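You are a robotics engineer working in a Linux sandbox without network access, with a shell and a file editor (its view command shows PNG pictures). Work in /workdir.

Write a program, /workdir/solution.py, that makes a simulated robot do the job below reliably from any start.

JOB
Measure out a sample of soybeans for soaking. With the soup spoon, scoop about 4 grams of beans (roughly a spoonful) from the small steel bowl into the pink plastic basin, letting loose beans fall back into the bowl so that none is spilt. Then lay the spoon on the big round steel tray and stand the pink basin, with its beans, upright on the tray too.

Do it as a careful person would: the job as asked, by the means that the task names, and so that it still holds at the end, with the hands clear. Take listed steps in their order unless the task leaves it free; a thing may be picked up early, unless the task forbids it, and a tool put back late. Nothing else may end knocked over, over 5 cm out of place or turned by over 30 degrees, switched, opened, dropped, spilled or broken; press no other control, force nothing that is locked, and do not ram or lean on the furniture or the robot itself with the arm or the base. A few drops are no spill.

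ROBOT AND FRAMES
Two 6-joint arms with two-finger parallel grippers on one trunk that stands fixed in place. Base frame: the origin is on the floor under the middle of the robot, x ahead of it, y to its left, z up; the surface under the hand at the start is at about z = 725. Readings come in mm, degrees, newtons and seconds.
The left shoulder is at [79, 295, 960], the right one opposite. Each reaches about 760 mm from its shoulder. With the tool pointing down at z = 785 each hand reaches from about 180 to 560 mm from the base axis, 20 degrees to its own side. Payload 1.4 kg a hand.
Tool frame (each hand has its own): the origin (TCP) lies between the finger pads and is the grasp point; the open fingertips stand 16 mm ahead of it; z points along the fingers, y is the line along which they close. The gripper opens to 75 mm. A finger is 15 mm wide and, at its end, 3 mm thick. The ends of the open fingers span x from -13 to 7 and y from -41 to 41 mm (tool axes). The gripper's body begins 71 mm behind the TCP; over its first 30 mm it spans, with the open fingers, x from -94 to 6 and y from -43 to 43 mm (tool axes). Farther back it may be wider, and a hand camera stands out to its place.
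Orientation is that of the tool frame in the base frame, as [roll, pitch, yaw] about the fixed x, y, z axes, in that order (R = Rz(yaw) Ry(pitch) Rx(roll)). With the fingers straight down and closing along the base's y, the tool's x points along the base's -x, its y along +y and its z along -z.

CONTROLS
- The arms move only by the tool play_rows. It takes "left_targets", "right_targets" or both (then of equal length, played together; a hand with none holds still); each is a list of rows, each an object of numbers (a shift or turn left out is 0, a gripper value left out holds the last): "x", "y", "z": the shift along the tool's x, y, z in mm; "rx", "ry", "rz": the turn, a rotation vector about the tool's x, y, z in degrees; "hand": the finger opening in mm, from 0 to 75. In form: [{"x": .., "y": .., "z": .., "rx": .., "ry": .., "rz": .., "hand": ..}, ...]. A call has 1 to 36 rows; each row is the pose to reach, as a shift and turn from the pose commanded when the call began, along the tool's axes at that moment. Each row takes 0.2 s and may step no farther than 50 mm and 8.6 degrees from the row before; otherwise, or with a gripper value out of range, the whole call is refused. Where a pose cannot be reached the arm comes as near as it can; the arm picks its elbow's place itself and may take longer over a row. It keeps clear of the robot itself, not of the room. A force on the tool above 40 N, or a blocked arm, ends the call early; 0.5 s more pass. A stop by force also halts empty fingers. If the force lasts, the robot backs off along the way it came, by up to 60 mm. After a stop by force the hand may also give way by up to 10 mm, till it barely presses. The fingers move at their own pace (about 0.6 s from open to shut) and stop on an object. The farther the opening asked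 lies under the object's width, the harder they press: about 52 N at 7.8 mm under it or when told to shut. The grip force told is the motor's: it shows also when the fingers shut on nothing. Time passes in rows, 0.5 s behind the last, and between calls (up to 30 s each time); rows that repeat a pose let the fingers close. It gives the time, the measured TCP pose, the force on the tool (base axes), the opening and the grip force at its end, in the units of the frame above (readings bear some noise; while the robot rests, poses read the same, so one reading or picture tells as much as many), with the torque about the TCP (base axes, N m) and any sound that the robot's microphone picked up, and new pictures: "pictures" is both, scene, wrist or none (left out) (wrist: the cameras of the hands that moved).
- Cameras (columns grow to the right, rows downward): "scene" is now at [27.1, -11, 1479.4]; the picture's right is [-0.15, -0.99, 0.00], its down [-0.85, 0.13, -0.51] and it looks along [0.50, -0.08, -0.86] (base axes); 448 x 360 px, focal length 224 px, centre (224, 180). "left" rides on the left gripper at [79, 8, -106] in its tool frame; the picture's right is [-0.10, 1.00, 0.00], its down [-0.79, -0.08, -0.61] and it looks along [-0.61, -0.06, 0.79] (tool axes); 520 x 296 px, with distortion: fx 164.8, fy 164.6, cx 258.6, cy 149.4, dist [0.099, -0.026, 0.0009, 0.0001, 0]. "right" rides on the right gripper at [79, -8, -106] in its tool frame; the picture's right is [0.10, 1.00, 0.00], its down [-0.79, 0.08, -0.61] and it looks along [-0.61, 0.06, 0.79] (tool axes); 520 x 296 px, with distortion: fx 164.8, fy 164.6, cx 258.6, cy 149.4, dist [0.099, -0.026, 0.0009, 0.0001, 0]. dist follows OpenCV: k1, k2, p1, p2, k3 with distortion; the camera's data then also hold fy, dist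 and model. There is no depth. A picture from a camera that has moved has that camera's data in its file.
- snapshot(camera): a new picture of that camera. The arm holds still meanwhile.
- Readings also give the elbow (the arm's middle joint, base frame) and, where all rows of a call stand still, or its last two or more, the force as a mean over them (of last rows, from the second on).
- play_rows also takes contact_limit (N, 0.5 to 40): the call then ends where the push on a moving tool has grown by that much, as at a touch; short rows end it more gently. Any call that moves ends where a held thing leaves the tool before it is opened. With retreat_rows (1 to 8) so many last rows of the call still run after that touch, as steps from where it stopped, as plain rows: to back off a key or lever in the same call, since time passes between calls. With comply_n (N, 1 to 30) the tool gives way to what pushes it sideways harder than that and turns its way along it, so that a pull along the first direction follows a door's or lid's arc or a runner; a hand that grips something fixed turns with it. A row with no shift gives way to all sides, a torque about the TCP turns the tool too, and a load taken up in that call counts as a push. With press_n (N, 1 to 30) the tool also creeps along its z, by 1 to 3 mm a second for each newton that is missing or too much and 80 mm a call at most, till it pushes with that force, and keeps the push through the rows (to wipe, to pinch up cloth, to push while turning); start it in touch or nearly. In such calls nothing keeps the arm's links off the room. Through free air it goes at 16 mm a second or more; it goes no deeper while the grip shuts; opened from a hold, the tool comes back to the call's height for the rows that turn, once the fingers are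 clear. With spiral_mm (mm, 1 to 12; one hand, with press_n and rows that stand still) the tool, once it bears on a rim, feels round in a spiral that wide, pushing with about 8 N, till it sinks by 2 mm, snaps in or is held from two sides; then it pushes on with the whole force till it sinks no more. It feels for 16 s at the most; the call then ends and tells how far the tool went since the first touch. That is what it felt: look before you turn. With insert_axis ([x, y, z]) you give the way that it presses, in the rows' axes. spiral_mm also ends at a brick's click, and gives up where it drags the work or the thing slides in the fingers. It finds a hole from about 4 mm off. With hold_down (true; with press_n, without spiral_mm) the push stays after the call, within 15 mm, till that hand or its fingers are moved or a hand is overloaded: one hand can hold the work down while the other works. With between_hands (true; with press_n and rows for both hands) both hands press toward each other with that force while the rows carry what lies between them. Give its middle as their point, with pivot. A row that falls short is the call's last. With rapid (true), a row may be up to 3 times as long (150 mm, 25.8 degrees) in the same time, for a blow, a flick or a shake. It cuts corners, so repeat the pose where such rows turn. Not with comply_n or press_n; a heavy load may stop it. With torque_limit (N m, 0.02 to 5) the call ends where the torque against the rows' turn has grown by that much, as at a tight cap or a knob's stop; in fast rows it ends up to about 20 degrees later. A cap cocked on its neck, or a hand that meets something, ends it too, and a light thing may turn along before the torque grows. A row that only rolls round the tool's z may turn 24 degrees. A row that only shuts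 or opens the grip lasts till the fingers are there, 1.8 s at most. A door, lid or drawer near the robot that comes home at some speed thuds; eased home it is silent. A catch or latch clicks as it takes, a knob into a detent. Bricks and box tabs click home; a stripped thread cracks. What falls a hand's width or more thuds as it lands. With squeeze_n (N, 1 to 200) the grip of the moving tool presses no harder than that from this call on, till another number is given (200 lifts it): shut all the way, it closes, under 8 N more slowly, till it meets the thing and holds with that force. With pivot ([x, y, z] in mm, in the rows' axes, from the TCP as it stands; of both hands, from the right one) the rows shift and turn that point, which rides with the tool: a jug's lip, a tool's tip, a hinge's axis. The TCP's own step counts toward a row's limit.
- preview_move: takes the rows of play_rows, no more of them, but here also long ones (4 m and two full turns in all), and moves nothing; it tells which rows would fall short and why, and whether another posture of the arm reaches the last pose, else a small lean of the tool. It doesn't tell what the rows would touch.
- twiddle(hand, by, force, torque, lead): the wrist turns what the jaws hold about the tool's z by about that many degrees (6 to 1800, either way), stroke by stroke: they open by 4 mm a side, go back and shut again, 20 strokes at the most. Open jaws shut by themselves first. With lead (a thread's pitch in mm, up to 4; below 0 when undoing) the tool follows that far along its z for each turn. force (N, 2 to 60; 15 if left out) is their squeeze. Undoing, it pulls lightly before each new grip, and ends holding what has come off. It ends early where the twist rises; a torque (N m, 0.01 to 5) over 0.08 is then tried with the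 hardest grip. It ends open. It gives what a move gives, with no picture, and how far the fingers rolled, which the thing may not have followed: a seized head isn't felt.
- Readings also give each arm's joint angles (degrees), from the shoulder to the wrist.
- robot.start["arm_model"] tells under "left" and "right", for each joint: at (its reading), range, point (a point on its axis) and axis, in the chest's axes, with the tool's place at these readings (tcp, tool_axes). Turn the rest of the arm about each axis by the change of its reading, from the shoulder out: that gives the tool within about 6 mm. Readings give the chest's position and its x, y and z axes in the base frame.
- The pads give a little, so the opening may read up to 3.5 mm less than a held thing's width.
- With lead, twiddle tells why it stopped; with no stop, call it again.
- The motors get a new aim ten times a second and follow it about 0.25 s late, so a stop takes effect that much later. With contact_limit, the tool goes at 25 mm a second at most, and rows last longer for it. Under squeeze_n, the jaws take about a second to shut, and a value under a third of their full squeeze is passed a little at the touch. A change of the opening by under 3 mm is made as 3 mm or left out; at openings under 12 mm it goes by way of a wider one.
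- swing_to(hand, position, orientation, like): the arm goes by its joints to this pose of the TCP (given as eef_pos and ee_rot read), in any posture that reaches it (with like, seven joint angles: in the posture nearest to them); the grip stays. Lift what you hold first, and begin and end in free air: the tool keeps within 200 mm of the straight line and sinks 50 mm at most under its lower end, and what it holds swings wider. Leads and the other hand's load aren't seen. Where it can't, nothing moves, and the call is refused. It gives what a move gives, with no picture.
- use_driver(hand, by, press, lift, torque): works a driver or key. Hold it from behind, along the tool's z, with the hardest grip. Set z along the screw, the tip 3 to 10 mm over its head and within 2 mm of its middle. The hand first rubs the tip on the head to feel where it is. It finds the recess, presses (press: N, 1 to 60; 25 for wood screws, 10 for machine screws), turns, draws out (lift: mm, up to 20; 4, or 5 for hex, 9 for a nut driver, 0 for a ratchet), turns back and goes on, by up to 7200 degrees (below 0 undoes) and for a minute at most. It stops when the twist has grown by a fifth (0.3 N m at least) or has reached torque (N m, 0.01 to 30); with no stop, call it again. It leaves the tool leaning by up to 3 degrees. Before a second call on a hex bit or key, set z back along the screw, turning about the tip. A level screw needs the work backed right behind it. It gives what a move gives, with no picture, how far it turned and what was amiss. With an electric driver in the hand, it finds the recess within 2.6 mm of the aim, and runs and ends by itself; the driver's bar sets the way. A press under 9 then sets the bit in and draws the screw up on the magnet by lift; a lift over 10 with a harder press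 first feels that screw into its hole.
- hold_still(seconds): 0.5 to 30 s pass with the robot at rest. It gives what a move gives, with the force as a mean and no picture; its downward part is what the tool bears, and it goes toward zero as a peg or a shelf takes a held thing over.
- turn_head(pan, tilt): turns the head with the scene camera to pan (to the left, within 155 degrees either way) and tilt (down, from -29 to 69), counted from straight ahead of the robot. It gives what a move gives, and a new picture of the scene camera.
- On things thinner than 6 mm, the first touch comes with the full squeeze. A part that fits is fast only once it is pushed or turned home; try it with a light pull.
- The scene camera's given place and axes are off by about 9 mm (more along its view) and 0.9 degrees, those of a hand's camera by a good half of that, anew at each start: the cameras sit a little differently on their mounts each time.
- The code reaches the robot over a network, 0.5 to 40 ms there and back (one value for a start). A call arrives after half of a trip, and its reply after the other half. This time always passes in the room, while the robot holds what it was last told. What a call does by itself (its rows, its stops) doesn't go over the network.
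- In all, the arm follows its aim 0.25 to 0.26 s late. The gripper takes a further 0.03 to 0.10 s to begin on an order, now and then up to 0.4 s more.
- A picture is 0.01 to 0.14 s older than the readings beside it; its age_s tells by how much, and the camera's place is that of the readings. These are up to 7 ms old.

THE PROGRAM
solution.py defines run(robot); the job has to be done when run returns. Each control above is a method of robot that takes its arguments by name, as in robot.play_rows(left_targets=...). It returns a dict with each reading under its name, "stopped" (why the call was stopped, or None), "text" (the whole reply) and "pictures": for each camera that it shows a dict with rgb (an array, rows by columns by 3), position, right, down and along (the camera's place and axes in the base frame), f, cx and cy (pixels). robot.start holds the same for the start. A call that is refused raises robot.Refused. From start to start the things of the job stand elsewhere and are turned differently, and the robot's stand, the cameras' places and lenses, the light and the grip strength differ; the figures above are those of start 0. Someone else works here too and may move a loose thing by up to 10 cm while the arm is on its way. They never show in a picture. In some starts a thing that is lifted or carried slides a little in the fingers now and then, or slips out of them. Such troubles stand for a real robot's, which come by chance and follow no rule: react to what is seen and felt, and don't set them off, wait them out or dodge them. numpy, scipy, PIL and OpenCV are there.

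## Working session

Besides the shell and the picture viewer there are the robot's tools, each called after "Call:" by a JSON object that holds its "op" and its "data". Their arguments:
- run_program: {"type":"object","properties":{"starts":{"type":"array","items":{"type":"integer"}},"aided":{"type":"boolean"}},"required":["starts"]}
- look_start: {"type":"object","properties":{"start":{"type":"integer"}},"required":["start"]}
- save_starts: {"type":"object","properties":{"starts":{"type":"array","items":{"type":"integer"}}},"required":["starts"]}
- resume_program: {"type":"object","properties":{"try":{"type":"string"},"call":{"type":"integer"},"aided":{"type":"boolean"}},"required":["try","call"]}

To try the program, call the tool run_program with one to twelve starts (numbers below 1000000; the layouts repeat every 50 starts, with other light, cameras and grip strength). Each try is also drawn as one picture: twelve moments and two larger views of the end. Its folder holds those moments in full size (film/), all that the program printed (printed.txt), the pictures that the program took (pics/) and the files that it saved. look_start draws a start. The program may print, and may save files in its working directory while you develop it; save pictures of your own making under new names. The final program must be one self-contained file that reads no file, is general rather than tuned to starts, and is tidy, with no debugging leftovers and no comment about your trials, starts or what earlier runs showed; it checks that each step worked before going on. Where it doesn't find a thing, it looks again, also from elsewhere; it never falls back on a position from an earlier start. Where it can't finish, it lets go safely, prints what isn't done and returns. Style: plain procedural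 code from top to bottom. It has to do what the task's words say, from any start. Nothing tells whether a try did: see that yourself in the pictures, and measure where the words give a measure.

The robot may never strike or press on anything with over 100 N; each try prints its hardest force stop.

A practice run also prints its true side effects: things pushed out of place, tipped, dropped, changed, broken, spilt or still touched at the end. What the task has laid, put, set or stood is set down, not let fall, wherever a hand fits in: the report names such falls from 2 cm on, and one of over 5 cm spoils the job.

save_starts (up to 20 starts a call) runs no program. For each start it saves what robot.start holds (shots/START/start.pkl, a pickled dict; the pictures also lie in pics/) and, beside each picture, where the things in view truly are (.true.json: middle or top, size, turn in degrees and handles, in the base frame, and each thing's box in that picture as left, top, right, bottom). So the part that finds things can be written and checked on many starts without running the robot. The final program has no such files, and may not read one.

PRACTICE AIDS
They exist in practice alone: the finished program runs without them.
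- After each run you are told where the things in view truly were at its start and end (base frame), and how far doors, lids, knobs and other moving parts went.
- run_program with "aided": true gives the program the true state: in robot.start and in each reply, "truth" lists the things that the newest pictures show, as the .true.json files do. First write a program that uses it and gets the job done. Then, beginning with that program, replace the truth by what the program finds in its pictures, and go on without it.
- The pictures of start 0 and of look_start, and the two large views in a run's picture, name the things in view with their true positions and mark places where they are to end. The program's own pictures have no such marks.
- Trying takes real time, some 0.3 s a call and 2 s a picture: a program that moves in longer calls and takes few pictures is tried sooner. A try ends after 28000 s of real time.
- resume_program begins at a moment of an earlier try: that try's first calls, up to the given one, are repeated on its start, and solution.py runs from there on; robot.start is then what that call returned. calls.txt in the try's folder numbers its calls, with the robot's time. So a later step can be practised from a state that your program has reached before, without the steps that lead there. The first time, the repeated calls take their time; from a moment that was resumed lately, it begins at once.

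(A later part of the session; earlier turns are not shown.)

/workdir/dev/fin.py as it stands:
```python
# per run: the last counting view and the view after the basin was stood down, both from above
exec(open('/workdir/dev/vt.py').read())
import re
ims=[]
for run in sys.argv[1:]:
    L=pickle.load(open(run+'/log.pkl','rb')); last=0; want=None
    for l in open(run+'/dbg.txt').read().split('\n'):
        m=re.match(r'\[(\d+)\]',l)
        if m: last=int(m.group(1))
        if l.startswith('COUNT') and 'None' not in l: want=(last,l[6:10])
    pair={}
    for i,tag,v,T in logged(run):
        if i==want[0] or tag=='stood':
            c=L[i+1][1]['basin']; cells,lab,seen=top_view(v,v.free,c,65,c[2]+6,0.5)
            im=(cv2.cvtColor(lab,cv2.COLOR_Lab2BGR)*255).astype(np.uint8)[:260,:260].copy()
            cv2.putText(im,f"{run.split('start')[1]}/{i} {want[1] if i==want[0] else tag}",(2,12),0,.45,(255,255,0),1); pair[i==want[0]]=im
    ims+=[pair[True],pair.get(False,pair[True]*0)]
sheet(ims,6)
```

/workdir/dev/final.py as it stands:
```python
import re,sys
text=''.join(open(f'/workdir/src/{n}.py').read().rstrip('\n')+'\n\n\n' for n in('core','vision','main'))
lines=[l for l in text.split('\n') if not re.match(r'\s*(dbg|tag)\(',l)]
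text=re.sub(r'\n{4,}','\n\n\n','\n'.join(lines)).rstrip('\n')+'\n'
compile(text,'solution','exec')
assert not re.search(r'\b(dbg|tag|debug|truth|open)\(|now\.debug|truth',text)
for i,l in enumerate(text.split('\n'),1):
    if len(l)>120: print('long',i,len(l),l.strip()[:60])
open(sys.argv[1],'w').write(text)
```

```bash
cd /workdir && sed -n 400,900p /tmp/final.py
```

```text
    pixels = flat * (1 + view.bend[0] * square + view.bend[1] * square ** 2) * view.focal + view.middle
    return np.where(square < 3.5, pixels, -1000).astype(np.float32)


def sample(image, pixels):
    rows = pixels.reshape(-1, pixels.shape[-2], 2)
    return cv2.remap(np.float32(image), rows, None, cv2.INTER_LINEAR).reshape(pixels.shape[:-1] + image.shape[2:])


def shape_mask(view, points, grow=0):
    """The pixels covered by the convex hull of points."""
    mask = np.zeros(view.lab.shape[:2], np.uint8)
    pixels = project(view, points)
    pixels = pixels[pixels[:, 0] > -1000]
    if len(pixels) > 2:
        cv2.fillConvexPoly(mask, cv2.convexHull(np.round(pixels).astype(np.int32)), 1)
    return cv2.dilate(mask, np.ones((2 * grow + 1, 2 * grow + 1))) > 0


def edge_field(lab, blur):
    """Edge directions as doubled-angle vectors, of length near 1 at any clear edge."""
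    smooth = cv2.GaussianBlur(lab * np.float32([1, 1.5, 1.5]), (0, 0), blur)
    down, right = np.gradient(smooth, axis=(0, 1))
    power = np.sum(right ** 2 + down ** 2, -1)
    field = np.stack([np.sum(right ** 2 - down ** 2, -1), np.sum(2 * right * down, -1)], -1)
    return field / (power + 10 * np.percentile(power[power > 0], 30) + 0.5)[..., None]


def make_view(shot, tool=None):
    """A picture with its camera; for the hand's camera the fingers' pixels are marked as not free."""
    view = SimpleNamespace(
        position=np.array(shot["position"]), axes=np.array([shot["right"], shot["down"], shot["along"]]).T,
        focal=np.array([shot["f"], shot.get("fy", shot["f"])]), middle=np.array([shot["cx"], shot["cy"]]),
        bend=shot.get("dist", [0, 0]), rgb=shot["rgb"].astype(np.float32) / 255, tool=tool)
    view.lab = cv2.cvtColor(view.rgb, cv2.COLOR_RGB2Lab)
    view.edges = edge_field(view.lab, 0.8)
    view.free = np.zeros(view.lab.shape[:2], bool)
    view.free[2:-2, 2:-2] = True
    if tool is not None:
        view.position = view.position + tool[:3, :3] @ now.camera_error
        points = hand_points(read_opening() + 1)
        points = points[(points[:, 0] < 10) & (points[:, 2] > -90)]
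        for part in (points[:, 1] > 0, points[:, 1] < 0, points[:, 2] < -50):
            view.free &= ~shape_mask(view, apply(tool, points[part]), 6)
    return view


def look(camera):
    shot = now.robot.snapshot(camera=camera)["pictures"][camera]
    return make_view(shot, read_tool() if camera == "left" else None)


def top_view(view, free, near, reach, z, size):
    """The picture as seen from above on the level z, around near or over all the table: places, colours, visibility."""
    low, high = ((120, -480), (820, 540)) if near is None else (near[:2] - reach, near[:2] + reach)
    x, y = np.meshgrid(np.arange(low[0], high[0], size), np.arange(low[1], high[1], size))
    cells = np.stack([x, y, np.full(x.shape, z)], -1)
    pixels = project(view, cells)
    return cells, sample(view.lab, pixels), sample(free, pixels) > 0.99


def outline_map(field, outline, size):
    """How well the outline, set at each cell of a top view, runs along edges."""
    reach = int(np.abs(outline[:, 0, :2]).max() / size) + 2
    kernel = np.zeros((2 * reach + 1, 2 * reach + 1, 2), np.float32)
    angle = 2 * np.radians(bearing((outline[:, 1] - outline[:, 0]).T))
    column, row = np.round(outline[:, 0, :2] / size).astype(int).T + reach
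    np.add.at(kernel, (row, column), -np.c_[np.cos(angle), np.sin(angle)] / len(outline))
    return sum(cv2.filter2D(field[..., k], -1, kernel[..., k], borderType=cv2.BORDER_CONSTANT) for k in (0, 1))


def outline_match(view, free, outlines):
    """For outlines in the room: how well their visible parts run along edges, and the share that is visible."""
    pixels = project(view, outlines)
    along = pixels[..., 1, :] - pixels[..., 0, :]
    angle = 2 * np.arctan2(along[..., 1], along[..., 0])
    field, seen = sample(view.edges, pixels[..., 0, :]), sample(free, pixels[..., 0, :])
    match = -seen * (field[..., 0] * np.cos(angle) + field[..., 1] * np.sin(angle))
    return match.sum(-1) / (seen.sum(-1) + 0.1 * seen.shape[-1]), seen.mean(-1)


def fit_outline(view, free, outline, start, spread, slack):
    """Shifts and turns an outline from the pose start till it matches the picture best.

    Spread and slack hold three shifts and three turns in the outline's own axes: how far to search, and how far
    to stray at a small cost. Gives the pose, the match and the share of the outline that is visible.
    """
    generator = np.random.default_rng(0)
    best = np.zeros((12, 6))
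    for scale in np.geomspace(1, 0.04, 10):
        trials = np.concatenate([best, np.repeat(best, 30, 0) + generator.normal(size=(360, 6)) * spread * scale])
        turns = start[:3, :3] @ Rotation.from_rotvec(trials[:, 3:], degrees=True).as_matrix()
        shifts = apply(start, trials[:, :3])
        points = outline.reshape(-1, 3) @ turns.transpose(0, 2, 1) + shifts[:, None]
        match, seen = outline_match(view, free, points.reshape(len(trials), -1, 2, 3))
        order = np.argsort(0.01 * np.sum((trials / slack) ** 2, 1) - match)
        best = trials[order[:12]]
    return pose(shifts[order[0]], turns[order[0]]), match[order[0]], seen[order[0]]


def calibrate(shot):
    """Notes how far the hand's camera sits off its given place, by where its picture shows the fingers."""
    view = make_view(shot, read_tool())
    place, match, _ = fit_outline(view, np.ones_like(view.free), finger_outline(read_opening()), view.tool,
                                  [7, 7, 7, 0, 0, 0], [100, 100, 100, 1, 1, 1])
    if match > 0.6:
        now.camera_error = now.camera_error - (np.linalg.inv(view.tool) @ place)[:3, 3]


def find_round(view, name, near=None):
    """The middle of a round thing's foot, or None. It is sought on the whole table or around near."""
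    radius, size, outline = RADII[name][0], 2.5, rim_outline(name)
    cells, lab, seen = top_view(view, view.free, near, radius + 120, TABLE + HEIGHT[name], size)
    if seen.sum() < 200:
        return None
    brightest = np.percentile(view.lab[view.free][:, 0], 70)
    light, red, yellow = np.moveaxis(lab, -1, 0)
    colour = {"basin": (red > 18) & (yellow < red),
              "bowl": (yellow > 0.3 * light + 3) & (yellow > 1.5 * red) & (light < 0.85 * brightest),
              "tray": light > 22}[name]
    span = np.linspace(-1, 1, int(1.3 * radius / size))
    inside = np.hypot(span, span[:, None]) < 1
    coloured, visible = (cv2.filter2D(np.float32(part), -1, inside / inside.sum()) for part in (colour & seen, seen))
    field = cv2.GaussianBlur(edge_field(lab, 1.0) * seen[..., None], (0, 0), 1.2)
    score = outline_map(field, outline, size) * np.minimum(2 * coloured / (visible + 0.1), 1)
    # The hand's camera may be higher, lower or more tilted than it reads; the tilt tells on the tray's wide rim.
    guesses, depth, tilt = [], 7 * (view.tool is not None), 3 * (view.tool is not None and name == "tray")
    if near is not None:
        score[flat_distance(cells, near) > 130] = 0
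        guesses.append(upright(near, 0, (TABLE + near[2]) / 2))
    guesses.append(upright(cells.reshape(-1, 3)[np.argmax(score)], 0))
    fits = [fit_outline(view, view.free, outline, guess, [8, 8, depth, tilt, tilt, 0], [100, 100, 10, 5, 5, 1])
            for guess in guesses]
    place, match, share = max(fits, key=lambda fit: fit[1])
    least = 0.4 if near is None or flat_distance(place[:3, 3], near) < 60 else 0.55
    return place[:3, 3] if score.max() > 0.1 and match > least and share > 0.35 else None


def fit_spoon(view, free, guess, slack):
    """Fits the lying spoon's outline on several levels, as the hand's camera may be higher or lower than it reads."""
    levels, depth = ((0,), 0) if view.tool is None else ((0, 14, 26, -12), 3)
    sight, fits = guess[:3, 3] - view.position, []
    for level in levels:
        start = shifted(guess, sight * level / sight[2])
        place, match, share = fit_outline(view, free, spoon_outline(), start, [5, 3, depth, 0, 0, 4], slack)
        fits.append((place, match - 0.002 * abs(level), share))
    return max(fits, key=lambda fit: fit[1])


def glitter(view, free, place):
    """The spread of lightness in the dish of a spoon at this pose; steel is full of lights and darks."""
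    dish = view.lab[shape_mask(view, apply(place, dish_ring(-3))) & free]
    return dish[:, 0].std() if len(dish) > 15 else 0


def ground_about(view, free, place):
    """The colours of the ground about a spoon at this pose, but for the shade under the bowl and the basin."""
    sides = [(x, y, 12) for x in (0, -15, -30) for y in (-20, 20)]
    points = apply(place, np.concatenate([np.delete(dish_ring(12, 60), range(22, 39), 0), sides]))
    pixels = project(view, points)
    usable = sample(free, pixels) > 0.99
    for name in {"bowl", "basin"} & set(now.places):
        usable &= flat_distance(points, now.places[name]) > RADII[name][0] + 15
    return sample(view.lab, pixels)[usable]


def find_spoon(view, near=None):
    """The pose of the spoon where it lies, or None. It is sought on the whole table or around near."""
    free, outline = view.free.copy(), spoon_outline()
    size = 2.5 if view.tool is None else 2.0
    for name in {"bowl", "basin"} & set(now.places):
        free &= ~shape_mask(view, skin(name) + now.places[name], 1)
    cells, lab, seen = top_view(view, free, near, 190, TABLE + 12, size)
    if seen.sum() < 200:
        return None
    field = cv2.GaussianBlur(edge_field(lab, 0.8) * seen[..., None], (0, 0), 1.0)
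    in_dish = outline[:, 0, 0] > 15
    sought = flat_distance(cells, SHOULDER) < 690
    if near is not None:
        sought &= flat_distance(cells, near) < 135
    guesses = []
    for heading in range(0, 360, 10):
        dish, handle = (outline_map(field, outline[part] @ rz(heading).T, size) for part in (in_dish, ~in_dish))
        score = np.maximum(dish, 0) * (np.maximum(handle, 0) + 0.1) * sought
        guesses.append((score.max(), upright(cells.reshape(-1, 3)[np.argmax(score)], heading)))
    best, best_quality = None, 0.35
    for _, guess in sorted(guesses, key=lambda guess: -guess[0])[:3]:
        place, match, share = fit_spoon(view, free, guess, [100, 100, 6, 1, 1, 100])
        around = ground_about(view, free, place)
        if match > 0.45 and share > 0.55 and len(around) > 9:
            ground = np.median(around, 0)
            quality = match - 0.7 * np.percentile(np.linalg.norm(around - ground, axis=1), 80) / ground[0]
            if quality > best_quality and glitter(view, free, place) > 0.12 * ground[0]:
                best, best_quality = place, quality
    return None if best is None else upright(best[:3, 3], bearing(best[:3, 0]))


def confirm_spoon(view, least, dish_will_do=False):
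    """The lying spoon's pose fitted from the known one, even where its dish is hidden.

    Gives None where the outline matches by less than least, unless the glitter of the dish will do to make up for it.
    """
    fits = [fit_spoon(view, view.free, now.spoon @ upright([0, shift], 0, 0), [15, 15, 5, 1, 1, 8])
            for shift in (-8, 0, 8)]
    place, match, share = max(fits, key=lambda fit: fit[1])
    if dish_will_do and glitter(view, view.free, place) > 0.18 * np.median(view.lab[view.free][:, 0]):
        match += 0.12
    return upright(place[:3, 3], bearing(place[:3, 0])) if match > least and share > 0.2 else None


def spoon_nearby(view):
    """The lying spoon's pose in a view of its supposed place, or None."""
    spoon = find_spoon(view, now.spoon[:3, 3])
    return confirm_spoon(view, 0.42, dish_will_do=True) if spoon is None else spoon


def fit_grip(view, grip):
    """The tool's pose in the frame of what it holds, fitted from a guess, and how well that matches the picture."""
    hinge = pose(hinge_of(grip), np.eye(3))
    if now.held == "spoon":
        outline, spread, slack = spoon_outline(hinge[0, 3]), [7, 2, 2, 0, 5, 1.5], [15, 5, 3, 1, 10, 2]
    else:
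        outline, spread, slack = rim_outline("basin"), [3, 3, 4, 4, 4, 3], [5, 5, 6, 8, 6, 5]
    start = view.tool @ np.linalg.inv(grip) @ hinge
    place, match, share = fit_outline(view, view.free, outline - hinge[:3, 3], start, spread, slack)
    return hinge @ np.linalg.inv(place) @ view.tool, match if share > 0.35 else 0


def find_grip(view):
    """The tool's pose in the frame of what it holds, which may have slid or swung; None if nothing is there."""
    if now.held == "spoon" and now.grip[0, 0] < -0.9:
        # Held the other way round, the spoon lies behind the fingers, and only their opening tells of it.
        return now.grip if read_opening() > 6 else None
    if now.held == "spoon":
        least, swings = 0.33, [(pitch, 0) for pitch in (-15, 15, 30, 45, 60, 75)]
    else:
        least, swings = 0.53, [(pitch, roll) for pitch in (-20, -10, 0, 10) for roll in (-12, 0, 12)]
    grip, match = fit_grip(view, now.grip)
    if match < least + 0.12:
        other = max((fit_grip(view, swung(now.grip, *angles)) for angles in swings), key=lambda fit: fit[1])
        if other[1] > match + 0.12 or match < least:
            grip, match = other
    return grip if match > least else None


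def beans_in_spoon(view):
    """The number of beans in the held spoon, by the area of its dish that is yellower than the grey fingers."""
    size = 0.5
    x, y = np.meshgrid(np.arange(34, 68, size), np.arange(-20, 20, size))
    cells = np.stack([x, y, np.full(x.shape, 11)], -1)
    colours = sample(view.rgb, project(view, apply(view.tool @ np.linalg.inv(now.grip), cells)))
    fingers = view.rgb[shape_mask(view, apply(view.tool, [(0, side, z) for side in (-20, 20) for z in (-35, -70)]))]
    fingers = fingers[fingers[:, 1] < np.percentile(fingers[:, 1], 70)].mean(0)
    yellow = [np.log((rgb[..., 0] + rgb[..., 1] + 0.02) / (2 * rgb[..., 2] + 0.02))
              for rgb in (cv2.GaussianBlur(colours, (0, 0), 0.8), fingers)]
    share = np.clip((yellow[0] - yellow[1] - 0.23) / 0.12, 0, 1)
    return share[np.hypot((x - DISH[0]) / 26, y / 19.8) < 0.97].sum() * size ** 2 / BEAN_AREA


def beans_in_basin(view):
    """The number of beans in the basin, by their area and their bright middles; None if part of its floor is hidden."""
    centre, size = now.places["basin"], 0.7
    cells, _, seen = top_view(view, view.free, centre, 76, centre[2] + 6, size)
    floor = flat_distance(cells, centre) < BASIN_FLOOR + 7
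    red, green, blue = np.moveaxis(sample(view.rgb, project(view, cells)), -1, 0)
    # The table is as yellow as the beans, so only what the pink encloses counts as seen.
    pink = ndimage.gaussian_filter((red - green) / (red + 0.02), 1.5)
    seen &= ndimage.binary_fill_holes((pink > 0.7 * np.median(pink[floor])) | ~seen)
    if seen[floor].mean() < 0.97 or flat_distance(view.position, centre) > 150:
        return None
    yellow = (green - blue) / (red + 0.02)
    share = (yellow - np.median(yellow[floor])) / 0.45
    smooth = ndimage.gaussian_filter(share, 1.5)
    beans = ndimage.binary_dilation(smooth > 0.35, iterations=4) & floor & seen
    shine = ndimage.gaussian_filter(share * green, 1.15) - ndimage.gaussian_filter(share * green, 5)
    highest = cv2.dilate(shine, cv2.getStructuringElement(cv2.MORPH_ELLIPSE, (13, 13)))
    middles = beans & (smooth > 0.5) & (shine == highest)
    return round(0.55 * share[beans].sum() * size ** 2 / BEAN_AREA + 0.45 * middles.sum())


def inspect(names=("tray", "bowl", "basin")):
    """Looks with the hand's camera and notes the grip and the named things nearby. Gives the view and those found."""
    view, found = look("left"), []
    if now.held:
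        grip = find_grip(view)
        if grip is None:
            raise Interrupted(f"the {now.held} is not seen in the fingers")
        now.grip, change = grip, turn_between(grip, now.grip)
        if now.held == "spoon" and change > 22:
            raise Interrupted("the spoon has swung in the fingers")
        parts = [skin("basin")]
        if now.held == "spoon":
            parts = [dish_ring(3), [(x, y, 12) for x in (20, -67) for y in (-9, 9)]]
        for part in parts:
            view.free &= ~shape_mask(view, apply(view.tool @ np.linalg.inv(grip), part), 1)
    for name in names:
        if name != now.held and flat_distance(now.places[name], view.position) < 235:
            centre = find_round(view, name, now.places[name])
            if centre is not None:
                now.places[name] = centre
                found.append(name)
    return view, found


# ---------------------------------------------------------------- finding the things

def parking_pose():
    return pose([250, 480, 960], downward(215, 10))


def park():
    """Takes both arms out of the head camera's way."""
    swing_arm("right", pose([230, -450, 1000], downward(150)))
    swing_arm("left", parking_pose())
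    now.command = now.aim = parking_pose()


def viewing_pose(point, *rotations):
    """A tool pose from which the hand's camera sees the ground about a point, or None.

    It has one of the given rotations if the arm can do that, else the one with the steepest view.
    """
    point = np.array([point[0], point[1], TABLE + 10])
    others = [downward(outward(point) + turn, tilt, lean) for turn in range(70, 291, 20)
              for tilt in (30, 15, 0, -20, -40) for lean in (0, -15, 15, -30, 30)]
    for rotation in list(rotations) + sorted(others, key=lambda rotation: (rotation @ ([10, 0, 135] - CAMERA))[2]):
        for distance in (135, 165):
            tool = pose(point - rotation @ [10, 0, distance], rotation)
            if room([tool], 34) > 25:
                return tool
    return None


def search_views(near=None):
    """One picture of the table after another: from the head, turned this way and that, then from the hand.

    The hand begins with the ground around the point near.
    """
    for head in (None, (15, 58), (-15, 66), (0, 60)):
        travel(parking_pose())
        if head:
            now.robot.turn_head(pan=head[0], tilt=head[1])
        yield look("scene")
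    spots = [] if near is None else [near, *(near + ring(80, 0, 5))]
    spots += [now.places["tray"]] if "tray" in now.places else []
    spots += [SHOULDER + distance * toward(heading) for heading in (-50, -20, 10) for distance in (500, 330)]
    for spot in spots:
        tool = viewing_pose(spot)
        if tool is not None:
            travel(tool)
            yield inspect(list(now.places))[0]


def survey():
    """Finds the tray, the bowl and the basin. A place known from nearer by stands unless the thing has moved."""
    missing = ["tray", "bowl", "basin"]
    for view in search_views():
        for name in list(missing):
            centre = find_round(view, name)
            if centre is not None:
                missing.remove(name)
                if name not in now.places or flat_distance(centre, now.places[name]) > 55:
                    now.places[name] = centre
        if not missing:
            return
    raise Failed("cannot find the " + " and the ".join(missing))


def approach(name, go, within=35):
    """Calls go(), which takes the hand to a round thing, till the thing is seen where it was expected."""
    for _ in range(4):
        expected = now.places[name]
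        go()
        view, found = inspect([name])
        if name not in found:
            raise Interrupted(f"the {name} is not seen")
        if np.linalg.norm(now.places[name] - expected) < within:
            return view
    raise Interrupted(f"the {name} does not stay in place")


# ---------------------------------------------------------------- the spoon

def handle_grip(along, side, tilt):
    """The tool's pose on the spoon's handle, with the fingertips down on the ground."""
    rotation = downward(side, tilt)
    return pose([along, 0, -(hand_points(11) @ rotation.T)[:, 2].min()], rotation)


def grasp_room(spoon, grip):
    return room([raised(spoon @ grip, height) for height in (-10, 30, 80)], 34, ["table"])


def scooping_grip():
    return handle_grip(-25, 0, 30)


def choose_grip(spoon):
    """The scooping grip where there is room for it, else the grip with the most room."""
    if grasp_room(spoon, scooping_grip()) > 12:
        return scooping_grip()
    grips = [handle_grip(along, side, tilt)
             for tilt in (0, 10, -10, 20, -20) for along in (-10, -30) for side in (0, 180)]
    turned = [spoon @ upright([0, 0], turn, 0) for turn in (-4, 4)]
    return max(grips, key=lambda grip: min(30, *(grasp_room(place, grip) for place in turned)))


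def sight_spoon(grip=None):
    """Looks for the lying spoon from above its supposed place and tells whether it is seen thereabouts.

    The hand is turned as it will be for the grip, since the arm's readings are off by another amount in each posture.
    """
    for _ in range(4):
        expected = now.spoon[:3, 3]
        tool = viewing_pose(expected, (now.spoon @ (choose_grip(now.spoon) if grip is None else grip))[:3, :3])
        if tool is None:
            break
        travel(tool, opening=34)
        now.spoon = spoon_nearby(inspect()[0])
        if now.spoon is None:
            break
        if flat_distance(now.spoon[:3, 3], expected) < 40:
            return True
    now.spoon = None
    return False


def locate_spoon(grip=None):
    """Sees the lying spoon from above: at its last known place, or else wherever a search shows it."""
    if now.spoon is not None:
        now.last_known = now.spoon[:3, 3]
        if sight_spoon(grip):
            return
    for view in search_views(now.last_known):
        for near in [None] if now.last_known is None else [now.last_known, None]:
            now.spoon = find_spoon(view, near)
            if now.spoon is not None and sight_spoon(grip):
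                return
    raise Failed("cannot find the spoon")


def on_open_table(spoon):
    """Whether a spoon at this pose lies before the arm and no nearer to the table's edge than the tray does."""
    points = apply(spoon, skin("spoon"))
    return points[:, 0].min() > now.places["tray"][0] - 150 and points[:, 1].max() < SHOULDER[1] + 150


def plan_slide():
    """How to slide the lying spoon into the open with the shut fingertips, in its dish or else on its handle.

    Gives the least room on the way, the tool's pose in the spoon's frame and the shift.
    """
    points, parts = apply(now.spoon, skin("spoon")), np.linspace(0.2, 1, 5)
    least = min(clearance(points, ["table"]) - 2, 3)
    goals = []
    for shift in np.concatenate([ring(distance, 0) for distance in (60, 100, 140)]):
        goal = shifted(now.spoon, shift)
        if on_open_table(goal) and clearance([points + part * shift for part in parts], ["table"]) > least:
            goals.append((grasp_room(goal, choose_grip(goal)) - 5, shift))
    hands = []
    for turn, tilt, lean in product(range(60, 301, 15), (0, 20, -20, 40, -40), (0, 15, -15, 30, -30)):
        rotation = downward(outward(now.spoon[:3, 3]) + turn, tilt, lean)
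        for point, enough in ((DISH, 25), ([-50, 0, 8], 15)):
            tool = pose(apply(now.spoon, point) - rotation @ FINGERTIP, rotation)
            way = [raised(tool, -8), raised(tool, 20), along_fingers(tool, -45), along_fingers(tool, -80)]
            # Tilted backward, the hand's camera sees the spoon at a flat angle and places it poorly.
            awkward = 0.05 * (abs(tilt) + abs(lean)) + 0.25 * max(-tilt, 0)
            hands.append((min(room(way, 0, ["table"]), enough) - awkward, tool))
    best_room, best = -1000, (None, None)
    for hand_room, tool in sorted(hands, key=lambda hand: -hand[0])[:30]:
        for goal_room, shift in goals:
            if min(hand_room, goal_room) > best_room:
                way = [shifted(tool, part * shift) for part in parts] + [raised(shifted(tool, shift), 70)]
                # Fingers that point the way they go may stub on the ground.
                pushing = max(tool[:3, 2] @ toward(bearing(shift)), 0)
                least = min(hand_room, goal_room, room(way, 0, ["table"])) - 20 * pushing
                if least > best_room:
                    best_room, best = least, (np.linalg.inv(now.spoon) @ tool, shift)
    return best_room, *best


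def slide_spoon(touch, shift):
    """Sets the shut fingertips on the lying spoon and slides it over the table.

    They aim a little behind it, so that they push it along where they miss it.
    """
    tool = now.spoon @ touch
    travel(along_fingers(tool, -80), opening=0)
    spoon = spoon_nearby(inspect()[0])
    if spoon is not None:
        offset = apply(spoon @ touch, FINGERTIP) - apply(tool, FINGERTIP) - 6 * toward(bearing(shift))
        now.spoon, tool = spoon, shifted(tool, offset)
        if np.linalg.norm(offset) > 30 or not reachable([tool]):
            return
    glide([along_fingers(tool, -45)])
    touch_down(tool)
    rise(read_tool()[2, 3] - now.aim[2, 3] - 3)
    move_by(shift, step=10)
    now.spoon, now.misses = shifted(now.spoon, shift), 0
    rise(80)
```

```bash
cd /workdir && sed -n 900,1451p /tmp/final.py
```

```text
def draw_out(spoon):
    """Draws the held spoon sideways from a pose where it lies under the rim of the bowl or the basin."""
    points = apply(spoon, skin("spoon"))
    for name in ("bowl", "basin"):
        centre = now.places[name]
        nearest = points[np.argmin(flat_distance(points, centre))]
        overlap = RADII[name][0] + 8 - flat_distance(nearest, centre)
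        if overlap > 0:
            move_by(overlap * toward(bearing(nearest - centre)) + [0, 0, 16], step=8)


def pick_spoon():
    """One try at picking the spoon up. It leaves the hand empty if the spoon lies otherwise than thought.

    Where the spoon is hard to get at, the try only slides it to a better place.
    """
    locate_spoon()
    grip = choose_grip(now.spoon)
    if turn_between(now.spoon @ grip, now.aim) > 45 and not sight_spoon(grip):
        return
    now.misses += 1
    if grasp_room(now.spoon, grip) < 10 or now.misses > 3:
        slide_room, touch, shift = plan_slide()
        if slide_room > np.clip(grasp_room(now.spoon, grip), -3, 5):
            slide_spoon(touch, shift)
            return
    if grasp_room(now.spoon, grip) < 0:
        raise Interrupted("there is no room to take the spoon")
    travel(raised(now.spoon @ grip, 80))
    glide([raised(now.spoon @ grip, 24)])
    spoon = confirm_spoon(inspect()[0], 0.42 if now.misses == 1 else 0.35)
    if spoon is None or grasp_room(spoon, grip) < min(grasp_room(now.spoon, grip), 10) - 8:
        rise(70)
        return
    now.spoon = spoon
    touch_down(spoon @ grip)
    ease_off()
    if not 7 < set_fingers(0) < 15:
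        set_fingers(34)
        rise(90)
        return
    now.held, now.grip, now.spoon, now.misses = "spoon", grip, None, 0
    draw_out(spoon)
    rise(90)
    inspect()


def laying_grip():
    """The grip on the held spoon, less the part of a swing that the ground undoes as the spoon is laid down."""
    tilt = bearing([-now.grip[2, 2], now.grip[0, 2]])
    return swung(now.grip, min(33 - tilt, 0))


def put_spoon(spot):
    """Lays the spoon down at a pose and lets go."""
    travel(raised(spot @ laying_grip(), 80))
    touch_down(spot @ laying_grip())
    ease_off()
    now.spoon = spot
    let_go(30)
    rise(80)


def turning_spot():
    """A free place among the things where the held spoon can be laid down and then taken with the scooping grip."""
    here = now.aim @ np.linalg.inv(now.grip)
    spots = [upright((x, y), heading) for x in range(240, 620, 25) for y in range(0, 440, 25)
             for heading in range(0, 360, 15)]
    spots.sort(key=lambda spot: flat_distance(spot[:3, 3], here[:3, 3]) + 0.3 * turn_between(spot, here))
    shape, laying, scooping = skin("spoon"), laying_grip(), scooping_grip()
    for margin in (30, 16):
        for spot in spots:
            if (on_open_table(spot) and clearance(apply(spot, shape), ["table"]) > margin
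                    and grasp_room(spot, laying) > margin - 6
                    and all(grasp_room(spot @ upright([0, 0], turn, 0), scooping) > margin for turn in (-12, 12))):
                return spot
    raise Interrupted("there is no free place to turn the spoon")


def take_spoon():
    """Gets the spoon into the scooping grip, laying it down and taking it anew where it cannot be taken so."""
    for _ in range(24):
        if not now.held:
            pick_spoon()
        elif turn_between(now.grip, scooping_grip()) < 18 and -52 < now.grip[0, 3] < -8:
            return
        else:
            put_spoon(turning_spot())
    raise Failed("the spoon cannot be taken for scooping")


# ---------------------------------------------------------------- the beans

def middle_of(name, lowest):
    """The middle of a round thing's foot, no lower than lowest: from a stretched arm the camera sees it too low."""
    return np.array([*now.places[name][:2], max(now.places[name][2], lowest)])


def spoon_over(centre, turn, lean, ahead, height, pitch):
    """The tool's pose with the spoon's tip ahead of and above centre, its heading turned from straight outward."""
    heading = outward(centre) + turn
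    rotation = rz(heading) @ rx(lean) @ ry(pitch)
    return pose(centre + [0, 0, height] + ahead * toward(heading) - rotation @ TIP, rotation) @ now.grip


def scooping_stroke(depth):
    """Tool poses from above the bowl through the beans at a depth and up again, leant as little as the reach allows."""
    centre = now.places["bowl"]
    above = 85 + middle_of("bowl", TABLE - 10)[2] - centre[2]
    stroke = [(35, above, 15), (-22, 56, 55), (-10, 38 - depth, 55), (16, 36 - depth, 46), (29, 40 - depth, 33),
              (31, 57 - depth, 25), (24, 66, 22)]
    for lean in range(0, -45, -5):
        for turn in range(64, 150, 3):
            if all(room([spoon_over(centre + shift * toward(outward(centre)), turn + spare, lean, *step)
                         for step in stroke], 11, ["bowl"]) > 10 for shift, spare in ((10, -3), (10, 3), (-10, -3))):
                return [spoon_over(centre, turn, lean, *step) for step in stroke]
    raise Interrupted("the bowl is out of reach")


def tipping_way(name):
    """The smoothest way from above the bowl or the basin to tip the spoon over its middle, as steeply as the arm can.

    Gives rows of pitch, turn, lean and the six joint angles.
    """
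    centre, routes, costs = middle_of(name, TABLE - 10), [[]], np.zeros(1)
    for pitch in range(20, 121, 10):
        ahead = np.interp(pitch, (20, 55), (30, 0))
        height = HEIGHT[name] + np.interp(pitch, (20, 55, 90, 120), (32, -2, -2, 10))
        longer = []
        for turn in range(60, 181, 5):
            for lean in range(0, -45, -10):
                tool = spoon_over(centre, turn, lean, ahead, height, pitch)
                if room([tool], 11) > 9:
                    row = np.array([pitch, turn, lean, *joints_for(tool)])
                    steps = np.array([np.sum((route[-1] - row)[3:] ** 2) if route else 3 * lean ** 2
                                      for route in routes])
                    best = np.argmin(costs + steps)
                    if pitch == 20 or steps[best] < 40 ** 2:
                        longer.append((costs[best] + steps[best] + lean ** 2, routes[best] + [row]))
        if not longer:
            break
        costs, routes = np.array([cost for cost, _ in longer]), [route for _, route in longer]
    way = np.array(routes[np.argmin(costs)])
    if len(way) < 8:
        raise Interrupted(f"the spoon cannot be tipped over the {name}")
    return way


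def hold_over(name):
    """Takes the spoon gently to above the bowl or the basin and gives the number of beans in it."""
    view = approach(name, lambda: glide([tool_at(tipping_way(name)[0, 3:])], step=16))
    return beans_in_spoon(view)


def tip(name):
    """Tips the spoon over the bowl or the basin below it, waits for the beans to fall and comes back above the rim."""
    stops = list(tipping_way(name)[:, 3:])
    follow(joint_way([read_joints()] + stops, 25, 5.5) + stops[-1:] * 2)
    now.loaded = False
    follow(joint_way(stops[::-1]))


def scoop(depth):
    """Takes a spoonful and leans it over the bowl, farther than on the way to the basin, so loose beans fall back."""
    carrying_lean = tipping_way("basin")[0, 2]
    approach("bowl", lambda: travel(scooping_stroke(depth)[0]), within=9)
    stroke = scooping_stroke(depth)
    pitch, turn, lean = tipping_way("bowl")[2, :3]
    now.loaded = True
    glide(stroke[1:2])
    glide(stroke[2:], step=7, turn=3.5)
    for sideways in (min(lean, carrying_lean) - 10, lean):
        tool = spoon_over(now.places["bowl"], turn, sideways, 13, HEIGHT["bowl"] + 13, pitch)
        if room([tool], 11) > 5:
            glide([tool], step=12)
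            return


def unload():
    """Tips loose beans in the held spoon back into the bowl."""
    if now.loaded:
        now.loaded = False
        hold_over("bowl")
        tip("bowl")


def counting_pose(side_first):
    """A tool pose beside the basin from which the hand's camera sees all its floor past the spoon."""
    centre, options = middle_of("basin", TABLE), []
    for turn in range(50, 181, 5):
        for lean in (0, -10, -20):
            for side in (-1, 1):
                rotation = rz(outward(centre) + turn) @ rx(lean) @ ry(20)
                spoon = pose(centre - rotation @ [45, 100 * side, -80], rotation)
                tool = spoon @ now.grip
                slant = flat_distance(apply(tool, CAMERA), centre)
                if slant < 140 and room([tool], 11) > 12 and clearance(apply(spoon, skin("spoon"))) > 12:
                    cost = turn_between(tool, now.aim) - lean + max(0, slant - 115) + 100 * (side != side_first)
                    options.append((cost, tool))
    if not options:
        raise Interrupted("the basin's floor cannot be seen")
    return min(options, key=lambda option: option[0])[1]


def hop_to(tool):
    """Moves the spoon up, across and down again, since a sagging arm would catch it on the basin's rim."""
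    top = max(now.aim[2, 3], tool[2, 3]) + 20
    glide([raised(place, top - place[2, 3]) for place in (now.aim, tool)] + [tool], step=16)


def count_beans():
    """Notes the number of beans in the basin and gives the number that are still in the spoon."""
    for side in (-1, -1, -1, 1, 1):
        hop_to(counting_pose(side))
        view, found = inspect(["basin"])
        if not found:
            raise Interrupted("the basin is not seen")
        count = beans_in_basin(view)
        if count is not None:
            now.count = count
            return beans_in_spoon(view)
    raise Interrupted("the basin's floor is hidden")


def turn_spoon_over():
    """Stands the held spoon on its tip at a free place, a little past upright, and lets it lie over that way."""
    options = []
    for distance, heading, turn in product(range(250, 520, 25), range(-50, 15, 5), range(90, 181, 10)):
        point = upright(SHOULDER + distance * toward(heading), 0)[:3, 3]
        tool = spoon_over(point, turn, 0, 0, 0, 100)
        spoon = upright(point + TIP[0] * toward(heading + turn), heading + turn + 180)
        least = min(room([raised(tool, height) for height in (-20, 90)], 34, ["table"]),
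                    clearance(apply(spoon, skin("spoon")), ["table"]), 50)
        if least > 20 and on_open_table(shifted(spoon, [-40, 40, 0])):
            options.append((least - 0.05 * flat_distance(spoon[:3, 3], now.places["bowl"]), tool, spoon))
    if not options:
        raise Failed("the spoon takes up no beans")
    _, tool, spoon = max(options, key=lambda option: option[0])
    travel(raised(tool, 70))
    touch_down(tool)
    now.spoon = spoon
    let_go(34)
    rise(90)


def measure_out():
    """Spoons beans into the basin till the count is right. A spoonful that would be too much goes back into the bowl.

    Beans cling to the spoon after a deep scoop, so it takes a few at a time and suits its depth to the last yield.
    A spoon that comes up empty even from the greatest depth has fallen upside down.
    """
    take_spoon()
    travel(counting_pose(-1))
    clinging, stuck, depth, in_vain = count_beans(), 0, 0.0, 0
    for attempt in range(24):
        missing = BEANS_WANTED - now.count
        under, over = (1, 1.1) if attempt < 17 else (2, 2.2)
        if missing < under:
            break
        take_spoon()
        scoop(depth)
        load = hold_over("bowl")
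        taken = load - clinging
        depth = np.clip(depth + np.clip(min(missing, 3.5) - taken, -4, 3), -12, 15)
        in_vain = in_vain + 1 if depth == 15 and taken <= 0.6 else 0
        if in_vain == 3:
            turn_spoon_over()
            raise Interrupted("the spoon was upside down")
        if taken <= 0.6:
            now.loaded, clinging = False, min(load, clinging)
            continue
        # Clinging beans may yet come off with the rest, unless they have stuck through two tippings.
        most = missing + over + (clinging + min(stuck, clinging)) / 2
        if load < most and hold_over("basin") < most:
            tip("basin")
            stuck, clinging = clinging, count_beans()
        else:
            hold_over("bowl")
            tip("bowl")
            stuck, clinging = clinging, hold_over("bowl")


# ---------------------------------------------------------------- the tray

def basin_spots(spoon):
    """The best places on the tray for the basin beside a spoon at this pose, and the most room that it has there."""
    tray = now.places["tray"]
    spots = tray + np.concatenate([ring(radius, 0, 18) for radius in (0, 20, 40, 60, 75)])
    off_centre, fingers = flat_distance(spots, tray), spots - 75 * toward(outward(tray))
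    gaps = [flat_distance(points[:, None], apply(spoon, skin("spoon"))).min(1) for points in (spots, fingers)]
    rooms = np.minimum.reduce([gaps[0] - BASIN_FLOOR - 10, gaps[1] - 15, 100 - off_centre,
                               135 - flat_distance(fingers, tray), 680 - flat_distance(spots, SHOULDER)])
    best = [k for k in np.argsort(0.05 * off_centre - np.minimum(rooms, 35)) if rooms[k] >= min(rooms.max() - 4, 14)]
    return spots[best], rooms.max()


def spoon_spot():
    """A pose for the held spoon on the tray, with the most room for the hand, the spoon and the basin."""
    tray, grip, best, best_room = now.places["tray"], laying_grip(), None, -10
    for lean in (0, -10, -20):
        for centre in tray + np.concatenate([ring(radius, 0, 18) for radius in (50, 70, 90)]):
            for turn in range(60, 301, 12):
                spot = pose([*centre[:2], TRAY_FLOOR], rz(outward(centre) + turn) @ rx(lean))
                least = min(25 + 0.6 * lean, grasp_room(spot, grip) + 5)
                if least > best_room:
                    least = min(least, clearance(apply(spot, skin("spoon")), ["table"]), basin_spots(spot)[1])
                if least > best_room:
                    best, best_room = spot, least
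    if best is None:
        raise Interrupted("the tray is out of reach")
    return best


def lay_spoon():
    """Lays the spoon on the tray, unless it is seen to lie there."""
    for _ in range(7):
        if now.held:
            approach("tray", lambda: travel(raised(spoon_spot() @ laying_grip(), 80)))
            put_spoon(spoon_spot())
        locate_spoon(scooping_grip())
        if flat_distance(apply(now.spoon, skin("spoon")), now.places["tray"]).max() < 165:
            return
        pick_spoon()
    raise Failed("the spoon does not stay on the tray")


def wall_grip(side, tilt):
    """The tool's pose astride the basin's wall where it crosses the basin's x axis."""
    height = HEIGHT["basin"] - 17
    return pose([BASIN_FLOOR - 3 + height * np.tan(np.radians(BASIN_SLOPE)), 0, height],
                downward(90 * side, tilt, side * BASIN_SLOPE))


def sag():
    """How much lower the loaded hand may be than it reads, judged by the height at which its camera saw the basin."""
    return max(now.places["basin"][2] - TABLE, 0) + 7


def basin_route(start, grip, height, margin):
    """Poses of the basin at a height from start to above a free place on the tray, around the bowl; or None."""
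    first, near = outward(start[:3, 3]), flat_distance(start[:3, 3], SHOULDER)
    others = ["table", "tray", "basin"]
    for goal in basin_spots(now.spoon)[0]:
        turn, farther = outward(goal) - first, flat_distance(goal, SHOULDER) - near
        end = upright(goal, bearing(start[:3, 0]) + turn) @ grip
        if room([raised(end, -4), along_fingers(end, -45), along_fingers(end, -85)], 34, others) < margin:
            continue
        for swerve in sorted(range(-260, 261, 20), key=abs):
            route = []
            for part in np.linspace(0, 1, 25):
                distance = near + part * farther + swerve * min(1, 5 * part, 5 - 5 * part)
                route.append(upright(SHOULDER + distance * toward(first + part * turn),
                                     bearing(start[:3, 0]) + part * turn, TABLE + height))
            if (clearance([apply(place, skin("basin")) for place in route[2:]], others) > margin + 10
                    and room([place @ grip for place in route], 20, others) > margin
                    and reachable([raised(place, sag()) @ grip for place in route])):
                return [raised(place, sag()) for place in route]
    return None


def plan_basin():
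    """The basin's pose with its x axis toward the place to pinch, and the grip; if it can, with room all the way."""
    centre = now.places["basin"]
    options = [(turn, side, tilt) for turn in range(-90, 91, 15) for side in (1, -1) for tilt in (0, 15, -15)]
    options.sort(key=lambda option: abs(option[0]) + 3 * abs(option[2]))
    for height, margin, count in ((47, 20, 14), (97, 20, 40), (97, 6, len(options)), (None, 6, len(options))):
        for turn, side, tilt in options[:count]:
            start, grip = upright(centre, outward(centre) + 180 + turn, centre[2]), wall_grip(side, tilt)
            tools = [along_fingers(start @ grip, distance) for distance in (8, -45, -80)]
            if room(tools, 44, ["table", "basin"]) > margin and (not height or basin_route(start, grip, height, 12)):
                return start, grip
    raise Interrupted("there is no room to take the basin")


def pick_basin():
    """One try at lifting the basin by its wall. It leaves the hand empty if the basin is not where it was thought."""
    approach("basin", lambda: travel(along_fingers(np.matmul(*plan_basin()), -80), opening=44))
    start, grip = plan_basin()
    travel(along_fingers(start @ grip, -80))
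    glide([along_fingers(start @ grip, -46)])
    stayed = "basin" in inspect()[1] and flat_distance(now.places["basin"], start[:3, 3]) < 35
    start[:3, 3] = now.places["basin"]
    way = [along_fingers(start @ grip, distance) for distance in (-66, 0)]
    glide([along_fingers(now.aim, -20)])
    if not stayed or room(way, 44, ["table", "basin"]) < 0:
        return
    glide(way, step=10)
    set_fingers(0)
    now.held, now.grip = "basin", grip
    glide([raised(now.aim, 45)], step=8)
    inspect()


def under_basin():
    """An upright pose at the level of the held basin's lowest point, and the tool's pose in it."""
    basin = now.aim @ np.linalg.inv(now.grip)
    place = upright(basin[:3, 3], bearing(basin[:3, 0]), apply(basin, skin("basin"))[:, 2].min())
    return place, np.linalg.inv(place) @ now.aim


def carry_basin():
    """Takes the held basin to above its place on the tray, looking on the way how it hangs in the fingers."""
    ways = ((47, 12), (47, 6), (97, 12), (97, 0))
    for _ in range(3):
        route = next(filter(None, (basin_route(*under_basin(), *way) for way in ways)), None)
        if route:
            break
        # With the fingers leant farther outward the hand reaches farther.
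        axes = rz(outward(now.aim[:3, 3]))
        glide([pose(now.aim[:3, 3] + [0, 0, 3], axes @ ry(-6) @ axes.T @ now.aim[:3, :3])])
    else:
        put_basin(under_basin()[0][:3, 3])
        return
    on_tray = route[-1][:3, 3] - now.places["tray"]
    for part in np.array_split(route, 3):
        glide([place @ under_basin()[1] for place in part], step=22)
        inspect()
    put_basin(now.places["tray"] + on_tray)


def put_basin(centre):
    """Stands the held basin down at a place under the hand, level if the arm can, and draws the fingers out."""
    place, grip = under_basin()
    spot = upright(centre, bearing(place[:3, 0]), TRAY_FLOOR)
    if room([raised(spot @ now.grip, height) for height in (35, -10)], 20, ["table", "tray"]) > 4:
        grip = now.grip
    glide([raised(spot @ grip, sag() + 35)], step=10)
    touch_down(raised(spot @ grip, sag()))
    now.places["basin"] = spot[:3, 3]
    let_go(34)
    glide([along_fingers(now.aim, -50), along_fingers(now.aim, -85)], step=12)


def basin_on_tray():
    return now.held != "basin" and flat_distance(now.places["basin"], now.places["tray"]) < 105


def stand_basin():
    """Carries the basin to the tray and stands it beside the spoon."""
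    for _ in range(10):
        if basin_on_tray():
            return
        if now.held:
            carry_basin()
        else:
            pick_basin()
    raise Failed("the basin does not get onto the tray")


def recount():
    """Sees with the empty hand whether the basin still holds its beans; from so far the count may be off by one."""
    tool = viewing_pose(now.places["basin"])
    if tool is not None:
        travel(tool, opening=60)
        view, found = inspect(["basin"])
        count = beans_in_basin(view) if found else None
        if count is not None and abs(count - now.count) > 1:
            now.count = count


def check_tray():
    """Sees that the spoon and the filled basin are on the tray, puts back what is not and takes the hand away."""
    for _ in range(3):
        if now.held != "basin":
            lay_spoon()
        stand_basin()
        recount()
        survey()
        if basin_on_tray():
            return
    raise Failed("the basin does not stay on the tray")


# ---------------------------------------------------------------- the job

def begin(robot):
    now.robot, now.reading = robot, robot.start
    now.command = now.aim = read_tool()  # the tool's pose as commanded and as wanted
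    now.camera_error = np.zeros(3)  # how far the hand's camera sits off its given place, in the tool's frame
    now.places = {}  # the middle of each round thing's foot
    now.spoon = None  # the spoon's pose where it lies
    now.last_known = None  # the point where the spoon last lay or left the hand
    now.misses = 0  # the number of tries at picking it up where it lies
    now.held = now.grip = None  # the name of what is held and the tool's pose in that thing's frame
    now.loaded = False  # whether there are loose beans in the spoon
    now.count = 0  # the number of beans in the basin


def recover(reason):
    """Gets the hand clear after an interruption, finds out what it still holds and looks for the rest."""
    if now.held == "spoon":
        now.last_known = now.aim[:3, 3]
    if not now.held or "left the tool" in reason or (now.held == "spoon" and read_opening() < 7):
        let_go(34)
    if now.held == "basin" and find_grip(look("left")) is None:
        let_go(34)
    if now.held == "spoon" and "not seen in the fingers" in reason:
        now.grip = swung(scooping_grip(), 45)
    if now.held != "basin":
        rise(max(TABLE + 130 - now.aim[2, 3], 30))
        unload()
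        if not (now.held and "in the fingers" in reason):
            survey()


def give_up():
    """Sets down what the hand holds and takes the hand away."""
    for attempt in range(3):
        try:
            if now.held and attempt == 2:
                touch_down(raised(now.aim, TABLE + 45 - now.aim[2, 3]))
                let_go(34)
            elif now.held == "spoon":
                unload()
                put_spoon(turning_spot())
            elif now.held == "basin":
                put_basin(under_basin()[0][:3, 3])
            rise(60)
            return
        except (Interrupted, now.robot.Refused) as reason:
            print(f"While letting go: {reason}.")
    let_go(34)


def run(robot):
    begin(robot)
    steps = [("finding the things", survey), ("measuring out the beans", measure_out),
             ("laying the spoon on the tray", lay_spoon), ("standing the basin on the tray", stand_basin),
             ("checking the tray", check_tray)]
    trouble, interruptions = None, 0
    try:
        calibrate(robot.start["pictures"]["left"])
        park()
        while steps:
            try:
                if trouble:
                    recover(trouble)
                    trouble = None
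                steps[0][1]()
                steps.pop(0)
            except (Interrupted, robot.Refused) as reason:
                trouble, interruptions = str(reason), interruptions + 1
                if interruptions > 20:
                    raise Failed(trouble)
    except (Failed, robot.Refused) as reason:
        give_up()
        print(f"Not done: {', '.join(what for what, _ in steps)} ({reason}).")
        return
    verdict = "Done" if abs(now.count - BEANS_WANTED) < 2.1 else "Not done, the amount is off"
    print(f"{verdict}: the basin holds about {now.count * BEAN_MASS:.1f} g and stands on the tray with the spoon.")
```

```bash
cd /workdir && python3 -W ignore dev/fin.py runs/066_*
```

```text
(no output)
```

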